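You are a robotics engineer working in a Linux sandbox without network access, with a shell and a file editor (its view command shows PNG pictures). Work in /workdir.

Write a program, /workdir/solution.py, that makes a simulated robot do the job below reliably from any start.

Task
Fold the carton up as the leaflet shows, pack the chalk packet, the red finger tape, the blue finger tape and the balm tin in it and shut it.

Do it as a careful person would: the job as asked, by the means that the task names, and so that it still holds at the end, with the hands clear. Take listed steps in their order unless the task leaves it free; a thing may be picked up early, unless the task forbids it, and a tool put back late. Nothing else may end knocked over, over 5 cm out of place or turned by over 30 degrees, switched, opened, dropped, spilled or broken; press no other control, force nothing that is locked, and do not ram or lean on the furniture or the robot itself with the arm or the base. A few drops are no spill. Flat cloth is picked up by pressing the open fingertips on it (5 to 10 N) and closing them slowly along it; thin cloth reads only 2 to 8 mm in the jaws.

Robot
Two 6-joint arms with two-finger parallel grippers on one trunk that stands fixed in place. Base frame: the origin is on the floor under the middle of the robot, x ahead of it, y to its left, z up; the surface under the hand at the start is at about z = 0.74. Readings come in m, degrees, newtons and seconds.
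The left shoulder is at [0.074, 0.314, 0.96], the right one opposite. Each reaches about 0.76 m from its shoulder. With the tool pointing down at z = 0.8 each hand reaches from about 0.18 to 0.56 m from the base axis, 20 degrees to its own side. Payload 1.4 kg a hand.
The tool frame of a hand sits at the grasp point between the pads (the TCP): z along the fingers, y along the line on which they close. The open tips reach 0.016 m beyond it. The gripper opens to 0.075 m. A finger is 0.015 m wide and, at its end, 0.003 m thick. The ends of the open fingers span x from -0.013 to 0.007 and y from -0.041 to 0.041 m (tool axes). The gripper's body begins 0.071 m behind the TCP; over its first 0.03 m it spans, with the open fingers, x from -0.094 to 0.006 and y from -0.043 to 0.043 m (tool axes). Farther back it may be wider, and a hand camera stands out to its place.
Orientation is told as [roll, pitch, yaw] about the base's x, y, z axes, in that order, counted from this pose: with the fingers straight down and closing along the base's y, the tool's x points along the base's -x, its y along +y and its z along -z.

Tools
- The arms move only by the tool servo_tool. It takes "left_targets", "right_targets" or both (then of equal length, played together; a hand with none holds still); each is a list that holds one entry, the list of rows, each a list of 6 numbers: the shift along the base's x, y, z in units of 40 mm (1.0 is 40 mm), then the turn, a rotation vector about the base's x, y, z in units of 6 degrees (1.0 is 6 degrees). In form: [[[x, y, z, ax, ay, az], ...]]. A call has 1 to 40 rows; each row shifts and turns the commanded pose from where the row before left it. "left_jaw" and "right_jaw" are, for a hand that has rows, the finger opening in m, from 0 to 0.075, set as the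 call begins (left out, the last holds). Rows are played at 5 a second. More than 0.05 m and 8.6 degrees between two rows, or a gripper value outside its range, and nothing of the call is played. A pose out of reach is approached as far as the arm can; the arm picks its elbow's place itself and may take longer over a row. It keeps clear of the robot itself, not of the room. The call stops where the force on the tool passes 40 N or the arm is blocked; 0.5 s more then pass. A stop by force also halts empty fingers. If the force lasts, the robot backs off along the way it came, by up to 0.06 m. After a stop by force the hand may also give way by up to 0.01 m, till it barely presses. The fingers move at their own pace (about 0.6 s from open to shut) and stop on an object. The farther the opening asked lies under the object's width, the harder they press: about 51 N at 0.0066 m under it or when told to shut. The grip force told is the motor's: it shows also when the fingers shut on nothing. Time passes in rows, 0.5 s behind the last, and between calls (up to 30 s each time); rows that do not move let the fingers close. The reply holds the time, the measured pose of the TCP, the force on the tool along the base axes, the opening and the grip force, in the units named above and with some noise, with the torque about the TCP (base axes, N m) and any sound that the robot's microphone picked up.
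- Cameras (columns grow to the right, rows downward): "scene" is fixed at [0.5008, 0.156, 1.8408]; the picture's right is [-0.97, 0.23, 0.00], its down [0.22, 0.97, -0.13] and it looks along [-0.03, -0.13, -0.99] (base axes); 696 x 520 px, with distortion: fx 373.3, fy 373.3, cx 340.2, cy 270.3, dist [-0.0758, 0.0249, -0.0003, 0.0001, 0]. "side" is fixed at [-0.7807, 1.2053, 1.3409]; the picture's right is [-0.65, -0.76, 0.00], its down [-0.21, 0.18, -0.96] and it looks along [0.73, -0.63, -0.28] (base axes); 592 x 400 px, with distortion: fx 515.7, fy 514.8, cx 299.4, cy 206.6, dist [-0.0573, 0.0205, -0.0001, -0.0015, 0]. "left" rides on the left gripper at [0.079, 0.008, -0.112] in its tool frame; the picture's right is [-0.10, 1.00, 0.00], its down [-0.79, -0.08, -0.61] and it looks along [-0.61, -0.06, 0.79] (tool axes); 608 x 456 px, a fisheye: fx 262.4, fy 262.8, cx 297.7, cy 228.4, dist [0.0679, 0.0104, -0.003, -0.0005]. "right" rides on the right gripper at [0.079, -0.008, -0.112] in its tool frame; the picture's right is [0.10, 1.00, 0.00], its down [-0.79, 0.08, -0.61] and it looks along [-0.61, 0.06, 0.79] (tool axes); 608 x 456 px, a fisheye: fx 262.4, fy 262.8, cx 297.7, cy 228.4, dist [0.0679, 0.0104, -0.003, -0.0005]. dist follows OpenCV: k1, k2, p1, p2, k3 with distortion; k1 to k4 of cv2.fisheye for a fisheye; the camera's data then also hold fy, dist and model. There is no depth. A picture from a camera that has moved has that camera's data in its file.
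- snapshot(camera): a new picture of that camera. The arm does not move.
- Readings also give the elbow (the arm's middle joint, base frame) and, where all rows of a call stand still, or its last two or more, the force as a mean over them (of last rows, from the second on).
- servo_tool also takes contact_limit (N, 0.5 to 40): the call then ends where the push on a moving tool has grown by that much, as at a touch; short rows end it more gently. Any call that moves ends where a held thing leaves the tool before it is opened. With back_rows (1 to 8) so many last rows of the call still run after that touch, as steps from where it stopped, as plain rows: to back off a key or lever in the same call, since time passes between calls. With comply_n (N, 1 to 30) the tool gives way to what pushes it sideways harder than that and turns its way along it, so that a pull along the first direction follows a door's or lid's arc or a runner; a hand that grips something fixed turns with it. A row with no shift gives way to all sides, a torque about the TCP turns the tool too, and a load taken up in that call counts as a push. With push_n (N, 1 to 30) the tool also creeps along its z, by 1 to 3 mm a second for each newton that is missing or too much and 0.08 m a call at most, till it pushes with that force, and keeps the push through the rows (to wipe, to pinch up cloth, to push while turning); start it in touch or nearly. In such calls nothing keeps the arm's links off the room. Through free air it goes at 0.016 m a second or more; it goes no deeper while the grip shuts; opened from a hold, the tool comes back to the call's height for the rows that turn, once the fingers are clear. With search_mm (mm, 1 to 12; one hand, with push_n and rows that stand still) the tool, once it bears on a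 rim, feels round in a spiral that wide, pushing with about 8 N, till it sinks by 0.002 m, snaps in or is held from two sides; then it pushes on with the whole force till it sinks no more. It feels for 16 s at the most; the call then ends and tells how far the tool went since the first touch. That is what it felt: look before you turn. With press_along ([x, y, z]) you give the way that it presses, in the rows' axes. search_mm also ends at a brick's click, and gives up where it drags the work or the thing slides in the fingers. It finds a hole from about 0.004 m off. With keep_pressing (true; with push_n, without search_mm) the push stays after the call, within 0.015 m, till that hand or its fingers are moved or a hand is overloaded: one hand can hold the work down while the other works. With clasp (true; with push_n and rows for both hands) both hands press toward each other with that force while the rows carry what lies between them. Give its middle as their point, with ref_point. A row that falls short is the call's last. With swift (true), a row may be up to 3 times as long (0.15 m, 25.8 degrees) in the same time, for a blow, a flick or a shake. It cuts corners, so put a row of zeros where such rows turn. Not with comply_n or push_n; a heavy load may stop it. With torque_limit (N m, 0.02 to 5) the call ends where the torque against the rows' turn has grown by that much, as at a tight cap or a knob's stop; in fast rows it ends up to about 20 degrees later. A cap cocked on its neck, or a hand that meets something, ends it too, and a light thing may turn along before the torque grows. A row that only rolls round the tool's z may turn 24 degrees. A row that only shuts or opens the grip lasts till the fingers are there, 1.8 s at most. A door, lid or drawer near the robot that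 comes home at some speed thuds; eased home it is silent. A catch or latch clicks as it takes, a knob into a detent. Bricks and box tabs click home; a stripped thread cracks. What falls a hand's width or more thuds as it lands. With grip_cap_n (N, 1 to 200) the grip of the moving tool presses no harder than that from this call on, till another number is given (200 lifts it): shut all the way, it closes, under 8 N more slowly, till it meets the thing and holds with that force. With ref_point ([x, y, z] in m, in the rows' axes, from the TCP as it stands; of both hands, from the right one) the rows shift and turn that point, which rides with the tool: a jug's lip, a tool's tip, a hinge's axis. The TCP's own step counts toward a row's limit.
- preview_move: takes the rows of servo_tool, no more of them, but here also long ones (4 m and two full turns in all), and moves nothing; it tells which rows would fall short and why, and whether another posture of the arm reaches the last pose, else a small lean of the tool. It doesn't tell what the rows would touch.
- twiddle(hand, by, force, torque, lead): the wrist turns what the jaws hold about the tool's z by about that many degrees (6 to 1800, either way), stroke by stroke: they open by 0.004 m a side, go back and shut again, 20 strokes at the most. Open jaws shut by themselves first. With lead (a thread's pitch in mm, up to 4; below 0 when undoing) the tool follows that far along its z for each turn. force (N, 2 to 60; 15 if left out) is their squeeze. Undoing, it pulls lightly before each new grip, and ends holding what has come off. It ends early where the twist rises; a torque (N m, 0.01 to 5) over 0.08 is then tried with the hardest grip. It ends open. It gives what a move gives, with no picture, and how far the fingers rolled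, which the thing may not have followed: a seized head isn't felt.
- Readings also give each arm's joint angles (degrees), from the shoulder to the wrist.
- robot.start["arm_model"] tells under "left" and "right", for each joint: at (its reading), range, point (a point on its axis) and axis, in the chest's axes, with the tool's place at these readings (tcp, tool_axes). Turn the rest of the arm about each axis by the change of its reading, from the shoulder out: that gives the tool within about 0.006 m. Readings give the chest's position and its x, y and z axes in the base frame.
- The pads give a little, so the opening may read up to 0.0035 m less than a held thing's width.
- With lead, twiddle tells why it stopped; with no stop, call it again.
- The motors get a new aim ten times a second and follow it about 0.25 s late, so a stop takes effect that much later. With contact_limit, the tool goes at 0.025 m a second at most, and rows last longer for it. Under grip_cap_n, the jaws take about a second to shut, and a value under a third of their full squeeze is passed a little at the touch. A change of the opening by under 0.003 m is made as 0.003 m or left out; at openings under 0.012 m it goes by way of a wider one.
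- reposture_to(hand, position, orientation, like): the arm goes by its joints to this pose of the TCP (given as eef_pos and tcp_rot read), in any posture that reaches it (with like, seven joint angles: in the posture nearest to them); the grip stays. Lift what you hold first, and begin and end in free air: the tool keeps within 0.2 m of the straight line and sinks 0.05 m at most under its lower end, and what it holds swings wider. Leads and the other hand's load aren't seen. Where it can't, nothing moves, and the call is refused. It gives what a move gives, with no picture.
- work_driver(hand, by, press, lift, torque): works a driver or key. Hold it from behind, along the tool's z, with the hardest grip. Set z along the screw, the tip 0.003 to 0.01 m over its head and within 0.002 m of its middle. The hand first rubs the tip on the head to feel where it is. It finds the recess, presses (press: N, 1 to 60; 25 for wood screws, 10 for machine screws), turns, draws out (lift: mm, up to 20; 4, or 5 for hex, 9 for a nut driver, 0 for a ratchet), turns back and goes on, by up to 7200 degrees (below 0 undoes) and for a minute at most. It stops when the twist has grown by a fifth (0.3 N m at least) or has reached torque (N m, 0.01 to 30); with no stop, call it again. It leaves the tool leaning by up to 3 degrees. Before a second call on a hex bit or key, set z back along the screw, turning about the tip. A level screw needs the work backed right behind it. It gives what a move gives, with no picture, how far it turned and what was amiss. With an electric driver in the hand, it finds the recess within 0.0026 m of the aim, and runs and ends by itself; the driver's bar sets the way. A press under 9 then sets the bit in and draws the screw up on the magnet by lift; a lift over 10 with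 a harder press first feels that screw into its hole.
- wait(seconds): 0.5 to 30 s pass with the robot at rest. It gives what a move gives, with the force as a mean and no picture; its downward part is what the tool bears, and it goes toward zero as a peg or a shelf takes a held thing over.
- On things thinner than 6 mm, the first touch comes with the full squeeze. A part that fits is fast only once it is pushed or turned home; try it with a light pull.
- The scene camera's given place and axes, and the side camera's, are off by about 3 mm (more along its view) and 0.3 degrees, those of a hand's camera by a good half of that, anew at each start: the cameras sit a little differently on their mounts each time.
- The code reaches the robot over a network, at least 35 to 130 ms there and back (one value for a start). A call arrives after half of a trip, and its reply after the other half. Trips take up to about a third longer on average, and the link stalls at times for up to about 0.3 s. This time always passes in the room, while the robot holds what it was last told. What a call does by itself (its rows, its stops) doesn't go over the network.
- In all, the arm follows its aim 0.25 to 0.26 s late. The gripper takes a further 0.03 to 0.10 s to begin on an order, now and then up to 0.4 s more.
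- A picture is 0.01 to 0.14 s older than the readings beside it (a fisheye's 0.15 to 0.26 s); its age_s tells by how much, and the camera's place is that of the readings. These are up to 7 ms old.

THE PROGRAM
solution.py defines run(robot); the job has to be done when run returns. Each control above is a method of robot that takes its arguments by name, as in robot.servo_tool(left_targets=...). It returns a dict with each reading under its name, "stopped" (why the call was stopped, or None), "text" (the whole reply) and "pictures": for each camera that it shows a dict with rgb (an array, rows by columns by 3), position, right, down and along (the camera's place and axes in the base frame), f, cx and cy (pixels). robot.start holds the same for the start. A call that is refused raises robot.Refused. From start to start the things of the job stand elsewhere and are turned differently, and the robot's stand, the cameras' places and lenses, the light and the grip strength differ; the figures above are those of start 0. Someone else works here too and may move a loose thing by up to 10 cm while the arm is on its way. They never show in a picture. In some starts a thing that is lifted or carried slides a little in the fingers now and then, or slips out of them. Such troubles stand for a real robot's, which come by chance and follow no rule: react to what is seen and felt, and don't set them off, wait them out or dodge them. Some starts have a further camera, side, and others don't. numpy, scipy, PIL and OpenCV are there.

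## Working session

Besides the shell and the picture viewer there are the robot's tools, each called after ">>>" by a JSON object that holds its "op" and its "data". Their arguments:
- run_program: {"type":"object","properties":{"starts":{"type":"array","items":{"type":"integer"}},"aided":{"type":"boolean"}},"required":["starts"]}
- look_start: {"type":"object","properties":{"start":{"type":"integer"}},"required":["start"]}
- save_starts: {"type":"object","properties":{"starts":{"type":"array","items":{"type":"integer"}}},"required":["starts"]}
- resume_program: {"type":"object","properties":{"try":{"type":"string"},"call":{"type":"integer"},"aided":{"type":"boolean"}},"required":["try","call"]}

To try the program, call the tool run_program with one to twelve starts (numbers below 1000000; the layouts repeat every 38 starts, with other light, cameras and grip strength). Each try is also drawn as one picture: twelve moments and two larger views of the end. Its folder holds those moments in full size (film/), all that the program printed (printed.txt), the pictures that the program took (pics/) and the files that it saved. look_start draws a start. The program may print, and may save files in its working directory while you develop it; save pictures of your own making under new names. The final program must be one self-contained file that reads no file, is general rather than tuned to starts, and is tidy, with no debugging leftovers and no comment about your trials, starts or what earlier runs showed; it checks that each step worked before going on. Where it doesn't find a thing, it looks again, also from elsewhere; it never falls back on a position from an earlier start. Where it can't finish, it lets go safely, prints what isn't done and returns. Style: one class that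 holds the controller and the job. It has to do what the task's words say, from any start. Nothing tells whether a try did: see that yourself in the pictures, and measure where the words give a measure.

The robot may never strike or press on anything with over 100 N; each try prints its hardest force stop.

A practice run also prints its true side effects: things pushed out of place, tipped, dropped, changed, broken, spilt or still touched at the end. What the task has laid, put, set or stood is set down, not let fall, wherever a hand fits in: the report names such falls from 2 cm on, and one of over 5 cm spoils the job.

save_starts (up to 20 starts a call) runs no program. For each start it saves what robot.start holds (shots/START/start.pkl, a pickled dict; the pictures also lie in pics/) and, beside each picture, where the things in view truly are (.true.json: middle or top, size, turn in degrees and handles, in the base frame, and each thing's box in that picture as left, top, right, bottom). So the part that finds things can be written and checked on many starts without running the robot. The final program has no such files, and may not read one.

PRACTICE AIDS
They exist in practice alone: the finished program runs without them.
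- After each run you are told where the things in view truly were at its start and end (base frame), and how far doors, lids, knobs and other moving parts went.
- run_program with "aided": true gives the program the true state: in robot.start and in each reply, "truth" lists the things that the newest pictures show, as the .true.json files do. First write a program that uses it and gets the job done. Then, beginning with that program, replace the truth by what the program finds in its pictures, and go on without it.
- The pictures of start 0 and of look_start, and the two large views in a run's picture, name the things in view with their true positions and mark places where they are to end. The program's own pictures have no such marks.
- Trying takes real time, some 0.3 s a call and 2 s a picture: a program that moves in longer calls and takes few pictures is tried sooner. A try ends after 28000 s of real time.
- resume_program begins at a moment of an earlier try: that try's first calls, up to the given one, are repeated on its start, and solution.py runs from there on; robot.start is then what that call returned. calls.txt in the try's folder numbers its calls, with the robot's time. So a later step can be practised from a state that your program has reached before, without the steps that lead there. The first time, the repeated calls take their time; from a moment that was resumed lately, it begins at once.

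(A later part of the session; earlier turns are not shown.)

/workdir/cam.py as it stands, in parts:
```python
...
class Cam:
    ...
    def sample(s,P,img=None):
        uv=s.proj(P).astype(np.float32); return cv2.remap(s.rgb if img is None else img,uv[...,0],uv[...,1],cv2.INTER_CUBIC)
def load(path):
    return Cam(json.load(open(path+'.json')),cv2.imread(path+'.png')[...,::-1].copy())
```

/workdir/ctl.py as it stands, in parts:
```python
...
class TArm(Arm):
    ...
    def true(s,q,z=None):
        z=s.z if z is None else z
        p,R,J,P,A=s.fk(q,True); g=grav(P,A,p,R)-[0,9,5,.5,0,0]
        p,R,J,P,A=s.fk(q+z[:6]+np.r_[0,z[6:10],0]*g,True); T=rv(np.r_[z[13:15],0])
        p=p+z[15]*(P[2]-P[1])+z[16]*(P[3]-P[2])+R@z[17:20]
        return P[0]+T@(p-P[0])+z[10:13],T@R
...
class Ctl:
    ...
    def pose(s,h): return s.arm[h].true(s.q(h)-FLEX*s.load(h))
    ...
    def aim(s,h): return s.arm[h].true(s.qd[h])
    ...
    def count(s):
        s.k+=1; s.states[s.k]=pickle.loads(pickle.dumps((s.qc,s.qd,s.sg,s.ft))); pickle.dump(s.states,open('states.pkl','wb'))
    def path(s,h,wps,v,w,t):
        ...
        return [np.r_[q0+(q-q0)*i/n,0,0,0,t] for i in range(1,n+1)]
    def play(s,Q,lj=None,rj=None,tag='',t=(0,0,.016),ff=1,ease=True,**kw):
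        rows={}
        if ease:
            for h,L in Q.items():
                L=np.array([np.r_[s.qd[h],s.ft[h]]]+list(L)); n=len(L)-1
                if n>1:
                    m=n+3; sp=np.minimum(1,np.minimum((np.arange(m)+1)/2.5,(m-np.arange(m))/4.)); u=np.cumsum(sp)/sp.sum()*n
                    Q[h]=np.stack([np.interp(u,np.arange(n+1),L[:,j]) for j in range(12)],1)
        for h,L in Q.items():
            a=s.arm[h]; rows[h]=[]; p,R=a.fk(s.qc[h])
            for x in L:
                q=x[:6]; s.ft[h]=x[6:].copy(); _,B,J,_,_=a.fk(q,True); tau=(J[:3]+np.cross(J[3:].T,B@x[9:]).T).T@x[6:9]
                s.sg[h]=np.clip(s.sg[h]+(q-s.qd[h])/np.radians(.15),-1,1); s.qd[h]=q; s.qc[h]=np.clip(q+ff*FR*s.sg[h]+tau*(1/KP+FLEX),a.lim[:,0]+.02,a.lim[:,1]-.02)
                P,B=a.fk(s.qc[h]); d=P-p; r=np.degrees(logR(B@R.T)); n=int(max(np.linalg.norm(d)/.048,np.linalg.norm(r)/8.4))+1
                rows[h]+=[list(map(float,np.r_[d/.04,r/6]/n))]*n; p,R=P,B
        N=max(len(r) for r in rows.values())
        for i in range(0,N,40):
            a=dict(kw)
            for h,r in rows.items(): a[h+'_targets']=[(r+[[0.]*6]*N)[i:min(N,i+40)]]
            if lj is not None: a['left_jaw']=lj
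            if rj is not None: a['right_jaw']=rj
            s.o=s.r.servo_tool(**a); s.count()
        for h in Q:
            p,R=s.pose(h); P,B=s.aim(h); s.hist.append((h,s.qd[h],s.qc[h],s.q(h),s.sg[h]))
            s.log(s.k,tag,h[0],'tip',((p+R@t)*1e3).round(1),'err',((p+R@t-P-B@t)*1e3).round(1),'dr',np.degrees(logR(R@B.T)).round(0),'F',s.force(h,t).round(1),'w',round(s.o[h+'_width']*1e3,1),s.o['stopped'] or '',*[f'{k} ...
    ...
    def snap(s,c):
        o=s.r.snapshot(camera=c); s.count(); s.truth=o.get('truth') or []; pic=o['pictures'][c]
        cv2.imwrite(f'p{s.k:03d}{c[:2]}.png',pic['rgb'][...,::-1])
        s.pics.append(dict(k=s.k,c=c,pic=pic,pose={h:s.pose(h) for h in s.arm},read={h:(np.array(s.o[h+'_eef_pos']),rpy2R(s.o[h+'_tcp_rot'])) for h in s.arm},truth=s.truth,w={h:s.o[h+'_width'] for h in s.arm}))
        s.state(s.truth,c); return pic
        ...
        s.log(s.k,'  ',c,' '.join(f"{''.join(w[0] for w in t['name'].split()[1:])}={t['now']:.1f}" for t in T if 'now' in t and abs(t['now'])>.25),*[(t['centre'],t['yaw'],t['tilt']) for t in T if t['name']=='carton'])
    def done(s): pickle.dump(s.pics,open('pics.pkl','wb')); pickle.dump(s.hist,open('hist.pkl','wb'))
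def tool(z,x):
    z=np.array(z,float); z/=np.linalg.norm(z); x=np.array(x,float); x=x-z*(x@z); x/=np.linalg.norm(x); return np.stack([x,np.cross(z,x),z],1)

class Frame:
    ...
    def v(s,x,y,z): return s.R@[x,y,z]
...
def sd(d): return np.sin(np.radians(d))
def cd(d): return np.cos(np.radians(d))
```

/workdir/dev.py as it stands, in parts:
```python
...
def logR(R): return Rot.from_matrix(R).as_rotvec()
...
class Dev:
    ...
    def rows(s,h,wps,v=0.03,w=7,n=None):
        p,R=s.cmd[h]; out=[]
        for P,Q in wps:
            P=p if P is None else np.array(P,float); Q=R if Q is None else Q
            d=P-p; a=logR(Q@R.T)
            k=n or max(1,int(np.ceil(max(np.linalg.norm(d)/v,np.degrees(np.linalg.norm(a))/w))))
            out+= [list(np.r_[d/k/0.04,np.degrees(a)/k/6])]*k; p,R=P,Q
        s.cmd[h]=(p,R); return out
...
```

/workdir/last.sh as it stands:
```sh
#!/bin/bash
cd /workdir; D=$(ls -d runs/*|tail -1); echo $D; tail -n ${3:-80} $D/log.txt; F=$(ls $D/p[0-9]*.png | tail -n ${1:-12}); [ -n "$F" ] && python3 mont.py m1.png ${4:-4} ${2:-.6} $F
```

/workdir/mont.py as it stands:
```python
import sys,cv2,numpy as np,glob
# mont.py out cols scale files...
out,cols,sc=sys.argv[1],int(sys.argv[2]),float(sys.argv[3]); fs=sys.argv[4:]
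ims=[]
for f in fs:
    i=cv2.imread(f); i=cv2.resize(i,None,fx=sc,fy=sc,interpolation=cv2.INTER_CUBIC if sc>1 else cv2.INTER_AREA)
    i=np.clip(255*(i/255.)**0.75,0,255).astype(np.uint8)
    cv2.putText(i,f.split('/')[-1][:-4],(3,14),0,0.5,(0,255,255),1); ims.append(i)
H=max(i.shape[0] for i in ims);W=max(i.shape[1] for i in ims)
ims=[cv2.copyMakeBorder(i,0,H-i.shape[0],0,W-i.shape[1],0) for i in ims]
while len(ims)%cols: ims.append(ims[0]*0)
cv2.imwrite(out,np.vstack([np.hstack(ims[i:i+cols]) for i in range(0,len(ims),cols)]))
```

>>> {"op": "resume_program", "data": {"try": "runs/015_start23", "call": 44, "aided": true}}

```text
start 23: the program ran to its end; ended at 140 s after 27 calls; force stops 0; side effects: kit box is still touched; picture: runs/016_start23/film.png
truly, at the start (base frame, m): carton middle [0.348, 0.058, 0.741], turned -174.0 degrees; chalk packet middle [0.317, 0.348, 0.752], turned -179.0 degrees; carton inside top [0.348, 0.057, 0.743], turned -174.0 degrees; finger tape middle [0.357, 0.425, 0.75], turned -7.0 degrees; finger tape middle [0.62, -0.343, 0.75], turned 4.0 degrees; balm tin middle [0.534, -0.228, 0.75], turned 34.0 degrees; carton inner wall middle [0.332, 0.219, 0.741], turned to -0.0 degrees (shut 90.0, open 0.0); carton wall top middle [0.335, 0.192, 0.741], turned to -0.0 degrees (shut 90.0, open 0.0); carton front wall middle [0.338, 0.164, 0.741], turned to -0.0 degrees (shut 90.0, open 0.0); carton left front ear middle [0.458, 0.177, 0.741], turned to -0.0 degrees (shut 90.0, open 0.0); carton right back ear middle [0.238, -0.059, 0.741], turned to 0.0 degrees (shut 90.0, open 0.0); carton right front ear middle [0.217, 0.153, 0.741], turned to -0.0 degrees (shut 90.0, open 0.0); carton right lid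 wing middle [0.259, -0.162, 0.741], turned to 0.0 degrees (shut 90.0, open 0.0); carton back wall middle [0.359, -0.047, 0.741], turned to -0.0 degrees (shut 90.0, open 0.0); carton right side middle [0.228, 0.046, 0.741], turned to 0.0 degrees (shut 90.0, open 0.0); carton lid middle [0.369, -0.148, 0.741], turned to 0.0 degrees (shut 90.0, open 0.0)
truly, at the end (base frame, m): carton middle [0.349, 0.058, 0.741], turned -175.0 degrees; chalk packet middle [0.317, 0.348, 0.752], turned -179.0 degrees; carton inside top [0.349, 0.056, 0.743], turned -175.0 degrees; finger tape middle [0.357, 0.425, 0.75], turned -7.0 degrees; finger tape middle [0.62, -0.343, 0.75], turned 4.0 degrees; balm tin middle [0.534, -0.228, 0.75], turned 34.0 degrees; carton left front ear middle [0.462, 0.145, 0.771], turned to 92.7 degrees (shut 90.0, open 0.0); carton left back ear middle [0.479, -0.036, 0.742], turned to 0.0 degrees (shut 90.0, open 0.0); carton back wall middle [0.358, -0.048, 0.741], turned to 0.0 degrees (shut 90.0, open 0.0); carton left side middle [0.469, 0.069, 0.741], turned to 0.0 degrees (shut 90.0, open 0.0); carton front wall middle [0.339, 0.164, 0.742], turned to -0.0 degrees (shut 90.0, open 0.0); carton wall top middle [0.337, 0.192, 0.742], turned to -0.0 degrees (shut 90.0, open 0.0); carton left lid wing middle [0.478, -0.142, 0.741], turned to 0.0 degrees (shut 90.0, open 0.0); carton inner wall middle [0.334, 0.219, 0.742], turned to -0.0 degrees (shut 90.0, open 0.0); carton lid middle [0.367, -0.148, 0.742], turned to -0.0 degrees (shut 90.0, open 0.0); carton right back ear middle [0.238, -0.058, 0.741], turned to 0.0 degrees (shut 90.0, open 0.0)
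truly, parts that move: carton inner wall turns from 90 (shut) to 0 (open) degrees: -0 at the start, -0 to -0 on the way, -0 at the end; carton wall top turns from 90 (shut) to 0 (open) degrees: -0 at the start, -0 to -0 on the way, -0 at the end; carton front wall turns from 90 (shut) to 0 (open) degrees: -0 at the start, -0 to -0 on the way, -0 at the end; carton left front ear turns from 90 (shut) to 0 (open) degrees: -0 at the start, -0 to 172 on the way, 92.7 at the end; carton right back ear turns from 90 (shut) to 0 (open) degrees: 0 at the start, 0 to 0 on the way, 0 at the end; carton right front ear turns from 90 (shut) to 0 (open) degrees: -0 at the start, -0 to -0 on the way, -0 at the end; carton right lid wing turns from 90 (shut) to 0 (open) degrees: 0 at the start, 0 to 0 on the way, 0 at the end; carton back wall turns from 90 (shut) to 0 (open) degrees: -0 at the start, -0 to -0 on the way, 0 at the end
```

```bash
cd /workdir && ./last.sh 12 .6 90 4 | cut -c1-130
```

```text
runs/016_start23
44  l tip [452.8 223.1 798. ] err [-2.3  0.3 -2.1] dr [0. 1. 0.] F [0.2 0.2 1.2] w 0.0 
45  l tip [451.2 218.4 748.3] err [-4.3  0.5 -3.7] dr [ 0.  1. -0.] F [-0.   0.2  1. ] w 0.0 
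46    left lfe=25.3 ([0.349, 0.058, 0.741], -175.0, 0)
47 a60 l tip [461.1 175.4 781.7] err [1.4 5.6 2. ] dr [1. 0. 0.] F [ 0.5 -2.2 -0.6] w 0.0 
48    left lfe=65.4 ([0.349, 0.058, 0.741], -175.0, 0)
     tau [ 0.71 -0.53  1.08 -0.28 -0.36  0.03] [1.7, 1.8, -0.6]
49 a90 l tip [461.7 150.6 786.4] err [ 0.1  2.9 -0.1] dr [ 1. -0.  0.] F [ 0.1 -1.4  0.4] w 0.0 
50    left lfe=91.0 ([0.349, 0.058, 0.741], -175.0, 0)
     tau [ 0.47  0.07 -0.17 -0.11 -0.29  0.01] [-4.4, 2.9, 0.8]
51 back l tip [452.7 190.2 757.2] err [-5.6  4.4 -5.5] dr [1. 1. 0.] F [-0.  -0.4  0.8] w 0.0 
52    left lfe=49.8 ([0.349, 0.058, 0.741], -175.0, 0)
53 a90 l tip [462.4 146.4 787.4] err [ 0.7 -1.3  0.9] dr [-1.  0.  0.] F [ 0.1 -0.9 -0.9] w 0.0 
54    left lfe=95.5 ([0.349, 0.058, 0.741], -175.0, 0)
     tau [ 0.47 -0.14  0.15 -0.09 -0.08  0.04] [-4.7, 1.8, 0.5]
55    left lfe=97.9 ([0.349, 0.058, 0.741], -175.0, 0)
56 back l tip [456.  186.8 759.5] err [-2.3  1.1 -3.2] dr [0. 0. 0.] F [-0.2  0.2  1.1] w 0.0 
57    left lfe=56.9 ([0.349, 0.058, 0.741], -175.0, 0)
58 a90 l tip [459.6 146.7 786. ] err [-2.  -0.9 -0.5] dr [-1.  0.  0.] F [-0.1 -0.7 -0.4] w 0.0 
59    left lfe=95.4 ([0.349, 0.058, 0.741], -175.0, 0)
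     tau [ 0.46  0.29 -1.   -0.01 -0.08 -0.  ] [-3.6, 1.5, -0.7]
60 a130 l tip [465.  118.3 776.7] err [ 0.8 -0.2 -0.3] dr [-0. -0.  0.] F [-0.4 -0.5 -0.8] w 0.0 
61    left lfe=131.5 ([0.349, 0.058, 0.741], -175.0, 0)
     tau [ 0.41  0.58 -0.68  0.06 -0.06 -0.01] [-5.2, 2.6, 2.1]
62 back l tip [456.4 181.  766.6] err [-2.2 -0.4 -2.7] dr [-0.  0.  0.] F [-0.1  0.3  0.9] w 0.0 
63    left lfe=69.2 ([0.349, 0.058, 0.741], -175.0, 0)
64 a130 l tip [465.7 116.5 776.2] err [ 1.5 -2.  -0.8] dr [-1. -0.  0.] F [-0.2 -0.3 -0.8] w 0.0 
65    left lfe=133.0 ([0.349, 0.058, 0.741], -175.0, 0)
     tau [ 0.29  0.09 -0.06  0.03 -0.01  0.01] [-4.6, 2.0, 1.4]
66 a175 l tip [467.8 101.2 747.1] err [ 2.1 -0.5  0.2] dr [-0. -1.  0.] F [-0.3 -0.  -1.8] w 0.0 
67    left lfe=172.0 ([0.349, 0.058, 0.741], -175.0, 0)
     tau [ 0.08  0.99  0.26  0.06  0.07 -0.03] [-4.4, 2.0, 4.0]
68 back l tip [456.2 175.2 771.7] err [-3.2  2.1 -5.8] dr [0. 1. 0.] F [-0.1 -0.   0.6] w 0.0 
69    left lfe=92.7 ([0.349, 0.058, 0.741], -175.0, 0)
```

```bash
cd /workdir
cat > tab.py <<'E'
from cam import *
import pickle,glob
res=0.002; xs=np.arange(0.08,1.0,res); ys=np.arange(-0.8,0.8,res); Y,X=np.meshgrid(ys,xs)
out=[]
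for s in range(38):
    c=load(f'shots/{s}/pics/000_scene'); i=c.sample(np.stack([X,Y,X*0+.74],-1)).astype(np.float32)+3
    i=cv2.GaussianBlur(i,(0,0),1); g=(2*i[...,1]-i[...,0]-i[...,2])/i.sum(2)
    T=json.load(open(f'shots/{s}/pics/000_scene.true.json')); T=T if isinstance(T,list) else T['things']
    car=[t for t in T if t['name']=='carton'][0]
    ref=np.percentile(g[(X>.35)&(X<.6)&(abs(Y)<.45)],70); m=(abs(g-ref)<.03)
    prof=m[:,(abs(ys)>.25)&(abs(ys)<.45)].mean(1); e=xs[np.argmax(prof>.35)]
    items=[(t['name'][:3],t['centre'][:2]) for t in T if t['name'].split()[0] in('chalk','finger','balm')]
    lf=[t for f in glob.glob(f'shots/{s}/pics/*.true.json') for t in (lambda T:T if isinstance(T,list) else T['things'])(json.load(open(f))) if t['name']=='leaflet']
    print(s,'edge %.2f'%e,'carton %.2f %.2f %4.0f'%(*car['centre'][:2],car['yaw']%360),' '.join(f'{n}({p[0]:.2f},{p[1]:.2f})' for n,p in items),(lf[0]['centre'],lf[0]['yaw']) if lf else '', len(glob.glob(f'shots/{s}/pics/*side.png')))
E
python3 tab.py; python3 -c "import mujoco" 
```

```text
0 edge 0.25 carton 0.45 0.14  186 cha(0.55,0.52) fin(0.63,0.33) fin(0.41,-0.30) bal(0.55,-0.27)  1
1 edge 0.20 carton 0.38 0.12  186 cha(0.36,0.43) fin(0.60,0.36) fin(0.31,-0.38) bal(0.49,-0.29)  1
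2 edge 0.26 carton 0.51 0.02  181 cha(0.56,0.35) fin(0.42,0.31) fin(0.58,-0.36) bal(0.40,-0.42)  1
3 edge 0.30 carton 0.51 0.03  191 cha(0.58,0.35) fin(0.40,0.26) fin(0.61,-0.37) bal(0.42,-0.33)  1
4 edge 0.17 carton 0.32 0.06  339 cha(0.25,0.40) fin(0.37,0.43) fin(0.35,-0.22) bal(0.45,-0.32)  1
5 edge 0.30 carton 0.45 0.09  153 cha(0.54,0.34) fin(0.40,0.39) fin(0.76,-0.29) bal(0.60,-0.27)  1
6 edge 0.21 carton 0.35 0.11  165 cha(0.46,0.36) fin(0.47,0.48) fin(0.65,-0.21) bal(0.46,-0.36)  1
7 edge 0.25 carton 0.45 0.08  163 cha(0.34,0.41) fin(0.57,0.42) fin(0.52,-0.38) bal(0.41,-0.33)  1
8 edge 0.30 carton 0.52 0.08  184 cha(0.65,0.35) fin(0.52,0.32) fin(0.66,-0.33) bal(0.46,-0.30)  1
9 edge 0.13 carton 0.29 0.02  159 cha(0.52,0.28) fin(0.47,0.43) fin(0.30,-0.35) bal(0.60,-0.27)  1
10 edge 0.21 carton 0.38 0.03  155 cha(0.30,0.44) fin(0.43,0.38) fin(0.51,-0.34) bal(0.44,-0.44)  1
11 edge 0.36 carton 0.50 -0.01  149 cha(0.65,0.35) fin(0.49,0.31) fin(0.69,-0.41) bal(0.64,-0.33)  1
12 edge 0.30 carton 0.47 -0.07  180 cha(0.64,0.33) fin(0.45,0.28) fin(0.55,-0.46) bal(0.69,-0.34)  1
13 edge 0.30 carton 0.46 0.01  152 cha(0.63,0.25) fin(0.59,0.42) fin(0.53,-0.35) bal(0.45,-0.46)  1
14 edge 0.30 carton 0.47 0.16  162 cha(0.55,0.44) fin(0.36,0.48) fin(0.45,-0.23) bal(0.60,-0.22)  1
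15 edge 0.30 carton 0.49 0.03  152 cha(0.67,0.24) fin(0.46,0.28) fin(0.63,-0.51) bal(0.50,-0.41)  1
16 edge 0.25 carton 0.42 0.06  158 cha(0.64,0.39) fin(0.54,0.37) fin(0.65,-0.30) bal(0.51,-0.27)  1
17 edge 0.21 carton 0.36 0.12  194 cha(0.51,0.48) fin(0.43,0.36) fin(0.65,-0.28) bal(0.56,-0.41)  1
18 edge 0.24 carton 0.41 0.15  184 cha(0.52,0.54) fin(0.37,0.42) fin(0.67,-0.25) bal(0.56,-0.21)  1
19 edge 0.35 carton 0.52 0.13  148 cha(0.74,0.41) fin(0.45,0.37) fin(0.50,-0.23) bal(0.74,-0.26)  1
20 edge 0.31 carton 0.47 0.11  348 cha(0.65,0.48) fin(0.52,0.52) fin(0.54,-0.33) bal(0.50,-0.15)  1
21 edge 0.20 carton 0.35 -0.01  150 cha(0.57,0.33) fin(0.41,0.24) fin(0.43,-0.45) bal(0.49,-0.33)  1
22 edge 0.25 carton 0.45 -0.02  168 cha(0.38,0.36) fin(0.58,0.29) fin(0.60,-0.28) bal(0.67,-0.38)  1
23 edge 0.20 carton 0.35 0.06  186 cha(0.32,0.35) fin(0.36,0.42) fin(0.62,-0.34) bal(0.53,-0.23)  1
24 edge 0.20 carton 0.33 0.10  181 cha(0.38,0.35) fin(0.49,0.45) fin(0.41,-0.40) bal(0.43,-0.29)  1
25 edge 0.15 carton 0.31 0.09  189 cha(0.31,0.48) fin(0.36,0.33) fin(0.58,-0.34) bal(0.40,-0.35)  1
26 edge 0.24 carton 0.42 0.13  143 cha(0.63,0.39) fin(0.50,0.46) fin(0.56,-0.31) bal(0.59,-0.09)  1
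27 edge 0.20 carton 0.35 0.05  156 cha(0.52,0.31) fin(0.38,0.37) fin(0.63,-0.27) bal(0.41,-0.43)  1
28 edge 0.25 carton 0.47 0.08  162 cha(0.64,0.38) fin(0.36,0.30) fin(0.55,-0.26) bal(0.50,-0.33)  1
29 edge 0.29 carton 0.50 0.09  185 cha(0.54,0.47) fin(0.45,0.30) fin(0.46,-0.30) bal(0.67,-0.35)  1
30 edge 0.25 carton 0.43 0.12  202 cha(0.58,0.32) fin(0.34,0.39) fin(0.41,-0.25) bal(0.47,-0.36)  1
31 edge 0.30 carton 0.46 0.07  147 cha(0.55,0.34) fin(0.39,0.34) fin(0.72,-0.41) bal(0.48,-0.34)  1
32 edge 0.08 carton 0.44 0.08  192 cha(0.65,0.32) fin(0.44,0.47) fin(0.49,-0.35) bal(0.71,-0.29)  1
33 edge 0.29 carton 0.50 0.02  154 cha(0.62,0.36) fin(0.45,0.41) fin(0.38,-0.40) bal(0.56,-0.37)  1
34 edge 0.35 carton 0.50 0.02  163 cha(0.56,0.42) fin(0.44,0.28) fin(0.53,-0.41) bal(0.61,-0.36)  1
35 edge 0.20 carton 0.44 0.13  180 cha(0.46,0.40) fin(0.36,0.50) fin(0.58,-0.36) bal(0.63,-0.21)  1
36 edge 0.30 carton 0.46 0.01   43 cha(0.58,0.49) fin(0.54,0.32) fin(0.41,-0.23) bal(0.52,-0.44)  1
37 edge 0.35 carton 0.51 0.05  148 cha(0.72,0.28) fin(0.61,0.30) fin(0.66,-0.41) bal(0.42,-0.34)  1
```

```bash
cd /workdir && head -3 runs/016_start23/calls.txt; tail -2 runs/016_start23/calls.txt
python3 - <<'E'
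s=open('/workdir/ctl.py').read()
s=s.replace("def play(s,Q,lj=None,rj=None,tag='',t=(0,0,.016),ff=1,ease=True,**kw):","def play(s,Q,lj=None,rj=None,tag='',t=(0,0,.016),ff=1,ease=True,brace=0,**kw):")
s=s.replace("""        for h,L in Q.items():
            a=s.arm[h]; rows[h]=[]""","""        shown=list(Q)
        if brace:
            h=shown[0]; g='left' if h=='right' else 'right'; Q[g]=[np.r_[s.qd[g],-brace*x[6:8],s.ft[g][2:]] for x in Q[h]]
        for h,L in Q.items():
            a=s.arm[h]; rows[h]=[]""")
s=s.replace("        for h in Q:\n            p,R=s.pose(h)","        for h in shown:\n            p,R=s.pose(h)")
s=s.replace("    def done(s):","    def wait(s,t): s.o=s.r.wait(seconds=t); s.count()\n    def ang(s,n): return ([t['now'] for t in s.truth if t['name']=='carton '+n]+[np.nan])[0]\n    def done(s):")
open('/workdir/ctl.py','w').write(s)
E
cat > prim.py <<'E'
from ctl import *
Z=np.array([0,0,1.])
def frame(c,old=None):
    t=[t for t in c.truth if t['name']=='carton']
    return Frame(*t[0]['centre'][:2],t[0]['yaw']) if t else old
def hold(c,h,P,R,F=20):
    j={h[0]+'j':0}
    c.go(**{h:(P+.05*Z,R)},**j); c.go(**{h:(P+.008*Z,R)},v=.012); c.go(**{h:(P+.003*Z,R,[0,0,-F])},v=.004)
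def up(c,h,d=.06):
    p,R=c.aim(h); p=p+R@[0,0,.016]; c.go(**{h:[(p,R),(p+d*Z,R)]})
def crease(c,h,H,u,r,cam,lean=0,k=.17,end=172,N=4.5,first=28,name='',tilt=7):
    w=.075; e=np.cross(Z,u); e=e*np.sign(e@cam)
    R=tool(-u*sd(tilt)-Z*cd(tilt),e); R=rv(np.cross(Z,e)*np.radians(lean))@R
    T=np.array([.005 if lean>=0 else -.006,np.sign(R[:,1]@u)*w/2,.016]); j={h[0]+'j':w}
    go=lambda x,**kw:c.go(**{h:x},t=T,**kw)
    rad=lambda a:u*cd(a)+Z*sd(a); tan=lambda a:-u*sd(a)+Z*cd(a)
    M=lambda a:k*np.radians(min(a,.41*a+7.7))
    go((H+u*(r+.009)+.04*Z,R),**j)
    def bite():
        go((H+u*(r+.009)+.004*Z,R),v=.012)
        go([(H+u*(r+.009),R,-6*Z),(H+u*(r+.003),R,-6*Z-u*2),(H+u*r,R,-5*Z-u*N),(H+u*r,R,-3*Z-u*N),(H+u*r,R,-1*Z-u*N)],v=.003,brace=.5,tag='bite')
    bite(); c.snap(h)
    go([(H+rad(a)*r,R,-rad(a)*N+tan(a)*M(a)/r) for a in np.arange(4,first+.1,4)],v=.01,brace=.5,tag='lift'); c.snap(h)
    go((H+rad(first)*r+u*.022,R),v=.01,brace=.5,tag='rel'); c.snap(h)
    if c.ang(name)<3: return False
    go((H+u*(r+.009)+.002*Z,R),v=.012)
    L=[]
    for a in np.arange(8,end+.1,4):
        m=min(.007+a*.00006,.011); n=3.5*np.clip((70-a)/30,0,1)
        P=H+rad(a)*r-m*Z-u*m*sd(tilt) if a<86 else H+rad(a)*(r-m)-tan(a)*.0015+.0015*Z
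        L.append((P,R,-rad(a)*n+tan(a)*M(a)/(r-(m if a>80 else 0))))
    go(L[:14],v=.01,brace=.5,tag='f60'); c.snap(h)
    go(L[14:]+[(L[-1][0],R,L[-1][2]*1.5)],v=.01,brace=.5,tag='flat'); c.snap(h)
    go([(H+rad(a)*(r-.008)-tan(a)*.003,R) for a in np.arange(end,75,-12)]+[(H+u*.02+Z*.07,R)],v=.015,brace=.5,tag='back'); c.snap(h)
    return True
E
cat > solution.py <<'E'
import sys; sys.path.insert(0,'/workdir')
from prim import *
def run(robot):
    c=Ctl(robot,23); C=Frame(.348,.058,-174)
    c.go(left=(C(-.1,-.05,.12),R0))
    hold(c,'right',C(0.0,.065,0),Rx(30)@Rz(6)@R0)
    crease(c,'left',C(-.0965,-.04,0),C.v(-1,0,0),.0492,C.v(0,-1,0),12,name='left side')
    C=frame(c)
    c.go(left=(C(.1,-.05,.09),Rz(-84)@R0))
    crease(c,'left',C(.0965,-.04,0),C.v(1,0,0),.0492,C.v(0,-1,0),12,name='right side')
    c.snap('scene'); c.done()
E
```

```text
1 3.8 s servo_tool
2 6.4 s servo_tool
3 9.1 s servo_tool
70 140.3 s servo_tool
71 140.3 s snapshot
```

>>> {"op": "run_program", "data": {"starts": [23], "aided": true}}

```text
start 23: the program ran to its end; ended at 35 s after 22 calls; force stops 0; side effects: kit box is still touched; picture: runs/017_start23/film.png
truly, at the start (base frame, m): carton middle [0.348, 0.058, 0.741], turned -174.0 degrees; chalk packet middle [0.317, 0.348, 0.752], turned -179.0 degrees; carton inside top [0.348, 0.057, 0.743], turned -174.0 degrees; finger tape middle [0.357, 0.425, 0.75], turned -7.0 degrees; finger tape middle [0.62, -0.343, 0.75], turned 4.0 degrees; balm tin middle [0.534, -0.228, 0.75], turned 34.0 degrees; carton inner wall middle [0.332, 0.219, 0.741], turned to -0.0 degrees (shut 90.0, open 0.0); carton wall top middle [0.335, 0.192, 0.741], turned to -0.0 degrees (shut 90.0, open 0.0); carton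 front wall middle [0.338, 0.164, 0.741], turned to -0.0 degrees (shut 90.0, open 0.0); carton left front ear middle [0.458, 0.177, 0.741], turned to -0.0 degrees (shut 90.0, open 0.0); carton right back ear middle [0.238, -0.059, 0.741], turned to 0.0 degrees (shut 90.0, open 0.0); carton right front ear middle [0.217, 0.153, 0.741], turned to -0.0 degrees (shut 90.0, open 0.0); carton right lid wing middle [0.259, -0.162, 0.741], turned to 0.0 degrees (shut 90.0, open 0.0); carton back wall middle [0.359, -0.047, 0.741], turned to -0.0 degrees (shut 90.0, open 0.0); carton right side middle [0.228, 0.046, 0.741], turned to 0.0 degrees (shut 90.0, open 0.0); carton lid middle [0.369, -0.148, 0.741], turned to 0.0 degrees (shut 90.0, open 0.0)
truly, at the end (base frame, m): carton middle [0.346, 0.059, 0.741], turned -173.0 degrees; chalk packet middle [0.317, 0.348, 0.752], turned -179.0 degrees; carton inside top [0.346, 0.057, 0.743], turned -173.0 degrees; finger tape middle [0.357, 0.425, 0.75], turned -7.0 degrees; finger tape middle [0.62, -0.343, 0.75], turned 4.0 degrees; balm tin middle [0.534, -0.228, 0.75], turned 34.0 degrees; carton back wall middle [0.358, -0.046, 0.741], turned to 0.0 degrees (shut 90.0, open 0.0); carton right back ear middle [0.238, -0.06, 0.742], turned to 0.0 degrees (shut 90.0, open 0.0); carton right side middle [0.225, 0.045, 0.742], turned to 0.0 degrees (shut 90.0, open 0.0); carton right front ear middle [0.213, 0.152, 0.742], turned to -0.0 degrees (shut 90.0, open 0.0); carton left back ear middle [0.478, -0.032, 0.741], turned to 0.0 degrees (shut 90.0, open 0.0); carton lid middle [0.37, -0.147, 0.742], turned to -0.0 degrees (shut 90.0, open 0.0); carton left side middle [0.466, 0.073, 0.742], turned to 0.0 degrees (shut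 90.0, open 0.0); carton right lid wing middle [0.26, -0.163, 0.742], turned to 0.0 degrees (shut 90.0, open 0.0); carton front wall middle [0.333, 0.165, 0.742], turned to -0.0 degrees (shut 90.0, open 0.0); carton left lid wing middle [0.48, -0.137, 0.742], turned to 0.0 degrees (shut 90.0, open 0.0)
truly, parts that move: carton inner wall turns from 90 (shut) to 0 (open) degrees: -0 at the start, -0 to -0 on the way, -0 at the end; carton wall top turns from 90 (shut) to 0 (open) degrees: -0 at the start, -0 to -0 on the way, -0 at the end; carton front wall turns from 90 (shut) to 0 (open) degrees: -0 at the start, -0 to -0 on the way, -0 at the end; carton left front ear turns from 90 (shut) to 0 (open) degrees: -0 at the start, -0 to -0 on the way, -0 at the end; carton right back ear turns from 90 (shut) to 0 (open) degrees: 0 at the start, 0 to 0 on the way, 0 at the end; carton right front ear turns from 90 (shut) to 0 (open) degrees: -0 at the start, -0 to -0 on the way, -0 at the end; carton right lid wing turns from 90 (shut) to 0 (open) degrees: 0 at the start, 0 to 0 on the way, 0 at the end; carton back wall turns from 90 (shut) to 0 (open) degrees: -0 at the start, -0 to -0 on the way, 0 at the end
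```

```bash
cd /workdir && ./last.sh 12 .6 90 4 | cut -c1-130
```

```text
runs/017_start23
1  l tip [441.6 119.9 861.1] err [-0.7  1.7  1.1] dr [-0.  0.  0.] F [ 0.1 -0.2 -1. ] w 74.9 
2  r tip [352.2 -10.6 785.9] err [-2.6 -4.  -4.1] dr [-1.  0. -0.] F [-0.   0.2  0.7] w 0.0 
3  r tip [351.  -10.2 744.5] err [-3.8 -3.6 -3.5] dr [-0.  1.  0.] F [ 0.   0.4 -0.2] w 0.0 
4  r tip [351.3  -7.1 745.4] err [-3.5 -0.4  2.4] dr [1. 1. 0.] F [ -0.7   0.4 -22.9] w 0.0 
5  l tip [501.7 112.5 781.4] err [ 4.  -1.4  1.4] dr [-0. -1.  0.] F [-0.1  0.  -0.2] w 74.9 
6  l tip [495.4 115.3 742.8] err [-2.3  1.3 -1.2] dr [-0.  0.  0.] F [-0.3  0.1  0.8] w 74.9 
7 bite l tip [492.5 112.2 741.9] err [ 3.8 -0.8  1.9] dr [-1. -1.  0.] F [-5.1 -0.2 -0.4] w 74.9 
8    left  ([0.348, 0.058, 0.741], -174.0, 0)
9 lift l tip [486.9 115.3 751.9] err [  4.    3.  -11.1] dr [-1. -1.  0.] F [-6.6 -0.2  4.7] w 74.9 
10    left ls=12.0 ([0.346, 0.059, 0.741], -173.0, 0)
11 rel l tip [498.  111.6 763.4] err [-6.9 -3.1  0.3] dr [-1.  2. -0.] F [ 1.   0.7 -0.3] w 74.9 
12    left  ([0.346, 0.059, 0.741], -173.0, 0)
13  l tip [237.5 101.8 828.7] err [-3.2  5.4 -1.2] dr [ 1.  0. -0.] F [-0.1 -0.4  1.6] w 74.9 
14  l tip [195.7  93.7 809.4] err [ 8.1 13.9 29.4] dr [ 7.  5. -1.] F [ -0.3  -7.7 -41.9] w 74.9 
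15  l tip [200.8  85.8 814.4] err [13.1  5.9 70.3] dr [ 5.  4. -1.] F [  0.6 -12.6 -79.2] w 74.9 
16 bite l tip [196.   86.5 814.3] err [-0.5  5.6 74.3] dr [ 5.  4. -1.] F [  7.  -11.5 -78. ] w 74.9 
17    left  ([0.346, 0.059, 0.741], -173.0, 0)
18 lift l tip [199.2  83.2 844.2] err [-3.   1.5 81.1] dr [ 3.  3. -1.] F [  9.  -12.9 -74.6] w 74.9 
19    left  ([0.346, 0.059, 0.741], -173.0, 0)
20 rel l tip [189.4  87.4 841.8] err [ 9.   8.5 78.7] dr [ 4.  3. -0.] F [  0.9 -14.4 -82.4] w 74.9 
21    left  ([0.346, 0.059, 0.741], -173.0, 0)
22    scene  ([0.346, 0.059, 0.741], -173.0, 0)
```

```bash
cd /workdir && python3 mont.py m1.png 3 .75 runs/017_start23/p008le.png runs/017_start23/p010le.png runs/017_start23/p017le.png runs/017_start23/p022sc.png runs/017_start23/film/11* ; ls runs/017_start23/pics | head -20
```

```text
000_left.json
000_left.png
000_right.json
000_right.png
000_scene.json
000_scene.png
000_side.json
000_side.png
010_left.json
010_left.png
013_left.json
013_left.png
015_left.json
015_left.png
021_left.json
021_left.png
024_left.json
024_left.png
026_left.json
026_left.png
```

View /workdir/m1.png

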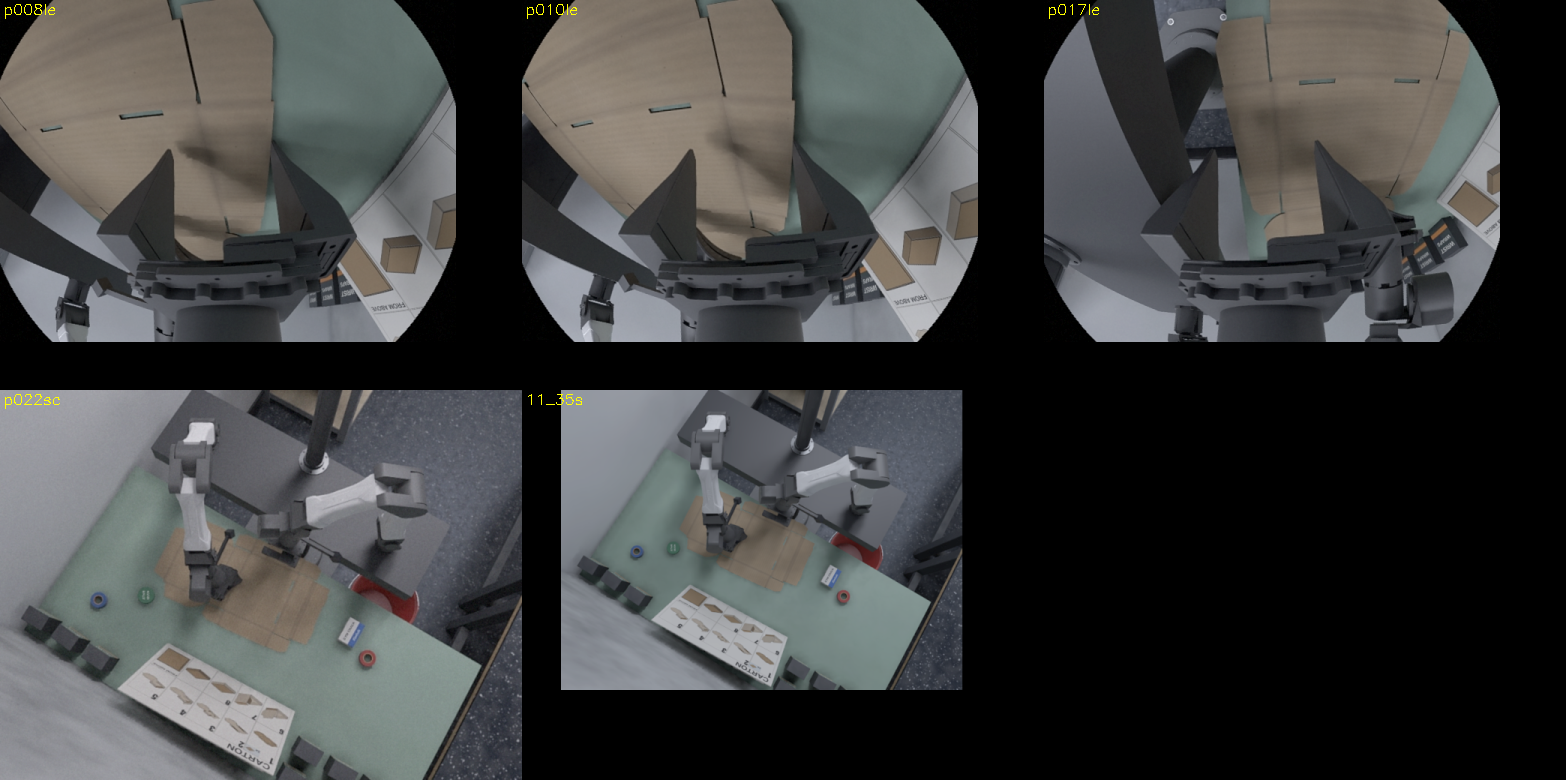

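```bash
cd /workdir && cat > solution.py <<'E'
import sys; sys.path.insert(0,'/workdir')
from prim import *
def run(robot):
    c=Ctl(robot,23); C=Frame(.348,.058,-174)
    c.go(left=([.33,.2,.9],Rz(-45)@R0),right=([.33,-.3,.9],R0))
    def pv(h,L):
        p,R=c.arm[h].fk(c.qc[h]); rows=[]
        for P,B in L:
            rows.append(list(map(float,np.r_[(P-p)/.04,np.degrees(logR(B@R.T))/6]))); p,R=P,B
        o=robot.preview_move(**{h+'_targets':[rows]}); return o
    k=0
    for y in(.0,.1,.2):
      for yaw in(-90,90,0):
        for lean in(0,15,-15):
          res=''
          for x in(.27,.25,.23,.21,.19):
            R=Rx(-lean)@Ry(-7)@Rz(yaw)@R0; P=np.array([x+.03,y,.765])
            o=pv('left',[(P+[0,0,.12],Rz(yaw/2)@R0),(P+[0,0,.1],R),(P,R)])
            if k<1: c.log(o)
            k+=1; t=o['text']; bad='short' in t and 'would fall' in t
            res+=f' {x}:'+('X' if bad else 'ok')
            if bad: res+=' '+t[:170]; break
          c.log(y,yaw,lean,res)
E
```

```text
(no output)
```

>>> {"op": "run_program", "data": {"starts": [23]}}

```text
start 23: the program ran to its end; ended at 8 s after 99 calls; force stops 0; side effects: none; picture: runs/018_start23/film.png
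truly, at the start (base frame, m): carton middle [0.348, 0.058, 0.741], turned -174.0 degrees; chalk packet middle [0.317, 0.348, 0.752], turned -179.0 degrees; carton inside top [0.348, 0.057, 0.743], turned -174.0 degrees; finger tape middle [0.357, 0.425, 0.75], turned -7.0 degrees; finger tape middle [0.62, -0.343, 0.75], turned 4.0 degrees; balm tin middle [0.534, -0.228, 0.75], turned 34.0 degrees; carton inner wall middle [0.332, 0.219, 0.741], turned to -0.0 degrees (shut 90.0, open 0.0); carton wall top middle [0.335, 0.192, 0.741], turned to -0.0 degrees (shut 90.0, open 0.0); carton front wall middle [0.338, 0.164, 0.741], turned to -0.0 degrees (shut 90.0, open 0.0); carton left front ear middle [0.458, 0.177, 0.741], turned to -0.0 degrees (shut 90.0, open 0.0); carton right back ear middle [0.238, -0.059, 0.741], turned to 0.0 degrees (shut 90.0, open 0.0); carton right front ear middle [0.217, 0.153, 0.741], turned to -0.0 degrees (shut 90.0, open 0.0); carton right lid wing middle [0.259, -0.162, 0.741], turned to 0.0 degrees (shut 90.0, open 0.0); carton back wall middle [0.359, -0.047, 0.741], turned to -0.0 degrees (shut 90.0, open 0.0); carton right side middle [0.228, 0.046, 0.741], turned to 0.0 degrees (shut 90.0, open 0.0); carton lid middle [0.369, -0.148, 0.741], turned to 0.0 degrees (shut 90.0, open 0.0)
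truly, at the end (base frame, m): carton middle [0.348, 0.058, 0.741], turned -174.0 degrees; chalk packet middle [0.317, 0.348, 0.752], turned -179.0 degrees; carton inside top [0.348, 0.057, 0.743], turned -174.0 degrees; finger tape middle [0.357, 0.425, 0.75], turned -7.0 degrees; finger tape middle [0.62, -0.343, 0.75], turned 4.0 degrees; balm tin middle [0.534, -0.228, 0.75], turned 34.0 degrees; carton wall top middle [0.335, 0.192, 0.741], turned to -0.0 degrees (shut 90.0, open 0.0); carton inner wall middle [0.332, 0.219, 0.741], turned to -0.0 degrees (shut 90.0, open 0.0); carton front wall middle [0.338, 0.164, 0.741], turned to -0.0 degrees (shut 90.0, open 0.0); carton lid flap middle [0.378, -0.244, 0.741], turned to 0.0 degrees (shut 90.0, open 0.0); carton right front ear middle [0.217, 0.153, 0.741], turned to -0.0 degrees (shut 90.0, open 0.0); carton left front ear middle [0.458, 0.177, 0.741], turned to -0.0 degrees (shut 90.0, open 0.0); carton right lid wing middle [0.259, -0.162, 0.741], turned to 0.0 degrees (shut 90.0, open 0.0); carton lid middle [0.369, -0.148, 0.741], turned to 0.0 degrees (shut 90.0, open 0.0); carton right side middle [0.228, 0.046, 0.741], turned to 0.0 degrees (shut 90.0, open 0.0); carton left side middle [0.469, 0.07, 0.741], turned to 0.0 degrees (shut 90.0, open 0.0)
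truly, parts that move: carton inner wall turns from 90 (shut) to 0 (open) degrees: -0 at the start, -0 to -0 on the way, -0 at the end; carton wall top turns from 90 (shut) to 0 (open) degrees: -0 at the start, -0 to -0 on the way, -0 at the end; carton front wall turns from 90 (shut) to 0 (open) degrees: -0 at the start, -0 to -0 on the way, -0 at the end; carton left front ear turns from 90 (shut) to 0 (open) degrees: -0 at the start, -0 to -0 on the way, -0 at the end; carton right back ear turns from 90 (shut) to 0 (open) degrees: 0 at the start, 0 to 0 on the way, 0 at the end; carton right front ear turns from 90 (shut) to 0 (open) degrees: -0 at the start, -0 to -0 on the way, -0 at the end; carton right lid wing turns from 90 (shut) to 0 (open) degrees: 0 at the start, 0 to 0 on the way, 0 at the end; carton back wall turns from 90 (shut) to 0 (open) degrees: -0 at the start, -0 to -0 on the way, -0 at the end
```

```bash
cd /workdir && cut -c1-330 $(ls -d runs/*|tail -1)/log.txt
```

```text
1  l tip [329.1 200.3 899. ] err [-0.9  0.2 -1. ] dr [-0.  0.  0.] F [-0.   0.   1.3] w 74.9 
1  r tip [ 326.5 -300.8  894. ] err [-3.5 -0.8 -6. ] dr [-0.  1. -0.] F [0.5 0.2 3.6] w 74.9 
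{'stopped': None, 'text': 'every row is in reach', 'every row is in reach': '', 'pictures': {}}
0.0 -90 0  0.27:ok 0.25:ok 0.23:ok 0.21:ok 0.19:X left hand would fall short: row 3 (row 3: the arm would meet the robot's body; short by 0.069 m and 0.0 degrees; no clear posture reaches the last pose from here; it does
0.0 -90 15  0.27:ok 0.25:ok 0.23:ok 0.21:ok 0.19:X left hand would fall short: row 3 (row 3: the arm would meet the robot's body; short by 0.071 m and 0.0 degrees; no clear posture reaches the last pose from here; it does
0.0 -90 -15  0.27:ok 0.25:ok 0.23:ok 0.21:ok 0.19:X left hand would fall short: row 3 (row 3: the arm would meet the robot's body; short by 0.082 m and 0.0 degrees; no clear posture reaches the last pose from here; it does
0.0 90 0  0.27:X left hand would fall short: row 2, 3 (row 2: joint 6 at its end (1 is at the shoulder); short by 0.008 m and 19.0 degrees; no clear posture reaches the last pose from her
0.0 90 15  0.27:X left hand would fall short: row 2, 3 (row 2: joint 6 at its end (1 is at the shoulder); short by 0.007 m and 17.0 degrees; no clear posture reaches the last pose from her
0.0 90 -15  0.27:X left hand would fall short: row 2, 3 (row 2: joint 6 at its end (1 is at the shoulder); short by 0.009 m and 22.0 degrees; no clear posture reaches the last pose from her
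0.0 0 0  0.27:ok 0.25:ok 0.23:ok 0.21:ok 0.19:ok
0.0 0 15  0.27:ok 0.25:ok 0.23:X left hand would fall short: row 3 (row 3: the arm would meet the robot's body; short by 0.008 m and 0.0 degrees; no clear posture reaches the last pose from here; it does
0.0 0 -15  0.27:ok 0.25:ok 0.23:X left hand would fall short: row 3 (row 3: the arm would meet the robot's body; short by 0.005 m and 0.0 degrees; no clear posture reaches the last pose from here; it does
0.1 -90 0  0.27:ok 0.25:ok 0.23:ok 0.21:ok 0.19:X left hand would fall short: row 3 (row 3: the arm would meet the robot's body; short by 0.07 m and 0.0 degrees; no clear posture reaches the last pose from here; it does 
0.1 -90 15  0.27:ok 0.25:ok 0.23:ok 0.21:ok 0.19:X left hand would fall short: row 3 (row 3: the arm would meet the robot's body; short by 0.071 m and 0.0 degrees; no clear posture reaches the last pose from here; it does
0.1 -90 -15  0.27:ok 0.25:ok 0.23:ok 0.21:ok 0.19:X left hand would fall short: row 3 (row 3: the arm would meet the robot's body; short by 0.082 m and 0.0 degrees; no clear posture reaches the last pose from here; it does
0.1 90 0  0.27:X left hand would fall short: row 2, 3 (row 2: joint 6 at its end (1 is at the shoulder); short by 0.003 m and 6.0 degrees; no clear posture reaches the last pose from here
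0.1 90 15  0.27:X left hand would fall short: row 3 (row 3: joint 6 at its end (1 is at the shoulder); short by 0.07 m and 1.0 degrees; no clear posture reaches the last pose from here; it
0.1 90 -15  0.27:X left hand would fall short: row 2, 3 (row 2: joint 6 at its end (1 is at the shoulder); short by 0.005 m and 12.0 degrees; no clear posture reaches the last pose from her
0.1 0 0  0.27:ok 0.25:ok 0.23:ok 0.21:ok 0.19:ok
0.1 0 15  0.27:ok 0.25:ok 0.23:X left hand would fall short: row 3 (row 3: the arm would meet the robot's body; short by 0.008 m and 0.0 degrees; no clear posture reaches the last pose from here; it does
0.1 0 -15  0.27:ok 0.25:ok 0.23:X left hand would fall short: row 3 (row 3: the arm would meet the robot's body; short by 0.005 m and 0.0 degrees; no clear posture reaches the last pose from here; it does
0.2 -90 0  0.27:ok 0.25:ok 0.23:ok 0.21:ok 0.19:X left hand would fall short: row 3 (row 3: the arm would meet the robot's body; short by 0.07 m and 0.0 degrees; no clear posture reaches the last pose from here; it does 
0.2 -90 15  0.27:ok 0.25:ok 0.23:ok 0.21:ok 0.19:X left hand would fall short: row 3 (row 3: the arm would meet the robot's body; short by 0.071 m and 0.0 degrees; no clear posture reaches the last pose from here; it does
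0.2 -90 -15  0.27:ok 0.25:ok 0.23:ok 0.21:ok 0.19:X left hand would fall short: row 3 (row 3: the arm would meet the robot's body; short by 0.082 m and 0.0 degrees; no clear posture reaches the last pose from here; it does
0.2 90 0  0.27:ok 0.25:ok 0.23:ok 0.21:ok 0.19:X left hand would fall short: row 3 (row 3: the arm would meet the robot's body; short by 0.067 m and 0.0 degrees; no clear posture reaches the last pose from here; it does
0.2 90 15  0.27:ok 0.25:ok 0.23:ok 0.21:ok 0.19:X left hand would fall short: row 3 (row 3: the arm would meet the robot's body; short by 0.081 m and 0.0 degrees; no clear posture reaches the last pose from here; it does
0.2 90 -15  0.27:ok 0.25:ok 0.23:ok 0.21:X left hand would fall short: row 3 (row 3: joint 6 at its end (1 is at the shoulder); short by 0.08 m and 2.0 degrees; no clear posture reaches the last pose from here; it
0.2 0 0  0.27:ok 0.25:ok 0.23:ok 0.21:ok 0.19:ok
0.2 0 15  0.27:ok 0.25:ok 0.23:X left hand would fall short: row 3 (row 3: the arm would meet the robot's body; short by 0.008 m and 0.0 degrees; no clear posture reaches the last pose from here; it does
0.2 0 -15  0.27:ok 0.25:ok 0.23:X left hand would fall short: row 3 (row 3: the arm would meet the robot's body; short by 0.005 m and 0.0 degrees; no clear posture reaches the last pose from here; it does
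```

```bash
cd /workdir
python3 - <<'E'
s=open('/workdir/prim.py').read()
s=s.replace("M=lambda a:k*np.radians(min(a,.41*a+7.7))","M=lambda a:k*min(1,a/12)").replace("k=.17","k=.29").replace("N=4.5","N=9").replace("brace=.5","brace=.6").replace("F=20","F=25")
s=s.replace("(H+u*(r+.003),R,-6*Z-u*2),(H+u*r,R,-5*Z-u*N),(H+u*r,R,-3*Z-u*N),(H+u*r,R,-1*Z-u*N)","(H+u*(r+.003),R,-6*Z-u*3),(H+u*r,R,-6*Z-u*6),(H+u*r,R,-5*Z-u*N),(H+u*r,R,-2*Z-u*N)")
s=s.replace("n=3.5*np.clip((70-a)/30,0,1)","n=N*.7*np.clip((70-a)/40,0,1)")
s=s.replace("go(L[14:]+[","go(L[14:21],v=.01,brace=.6,tag='f90'); c.snap(h); go(L[21:31],v=.01,brace=.6,tag='f130'); c.snap(h)\n    go(L[31:]+[")
open('/workdir/prim.py','w').write(s)
E
cat > solution.py <<'E'
import sys; sys.path.insert(0,'/workdir')
from prim import *
def run(robot):
    c=Ctl(robot,23); C=Frame(.348,.058,-174)
    c.go(left=(C(-.1,-.05,.12),R0))
    hold(c,'right',C(0.0,.065,0),Rx(30)@Rz(6)@R0)
    crease(c,'left',C(-.0965,-.02,0),C.v(-1,0,0),.0492,C.v(0,-1,0),15,name='left side')
    c.snap('scene'); c.done()
E
```

```text
(no output)
```

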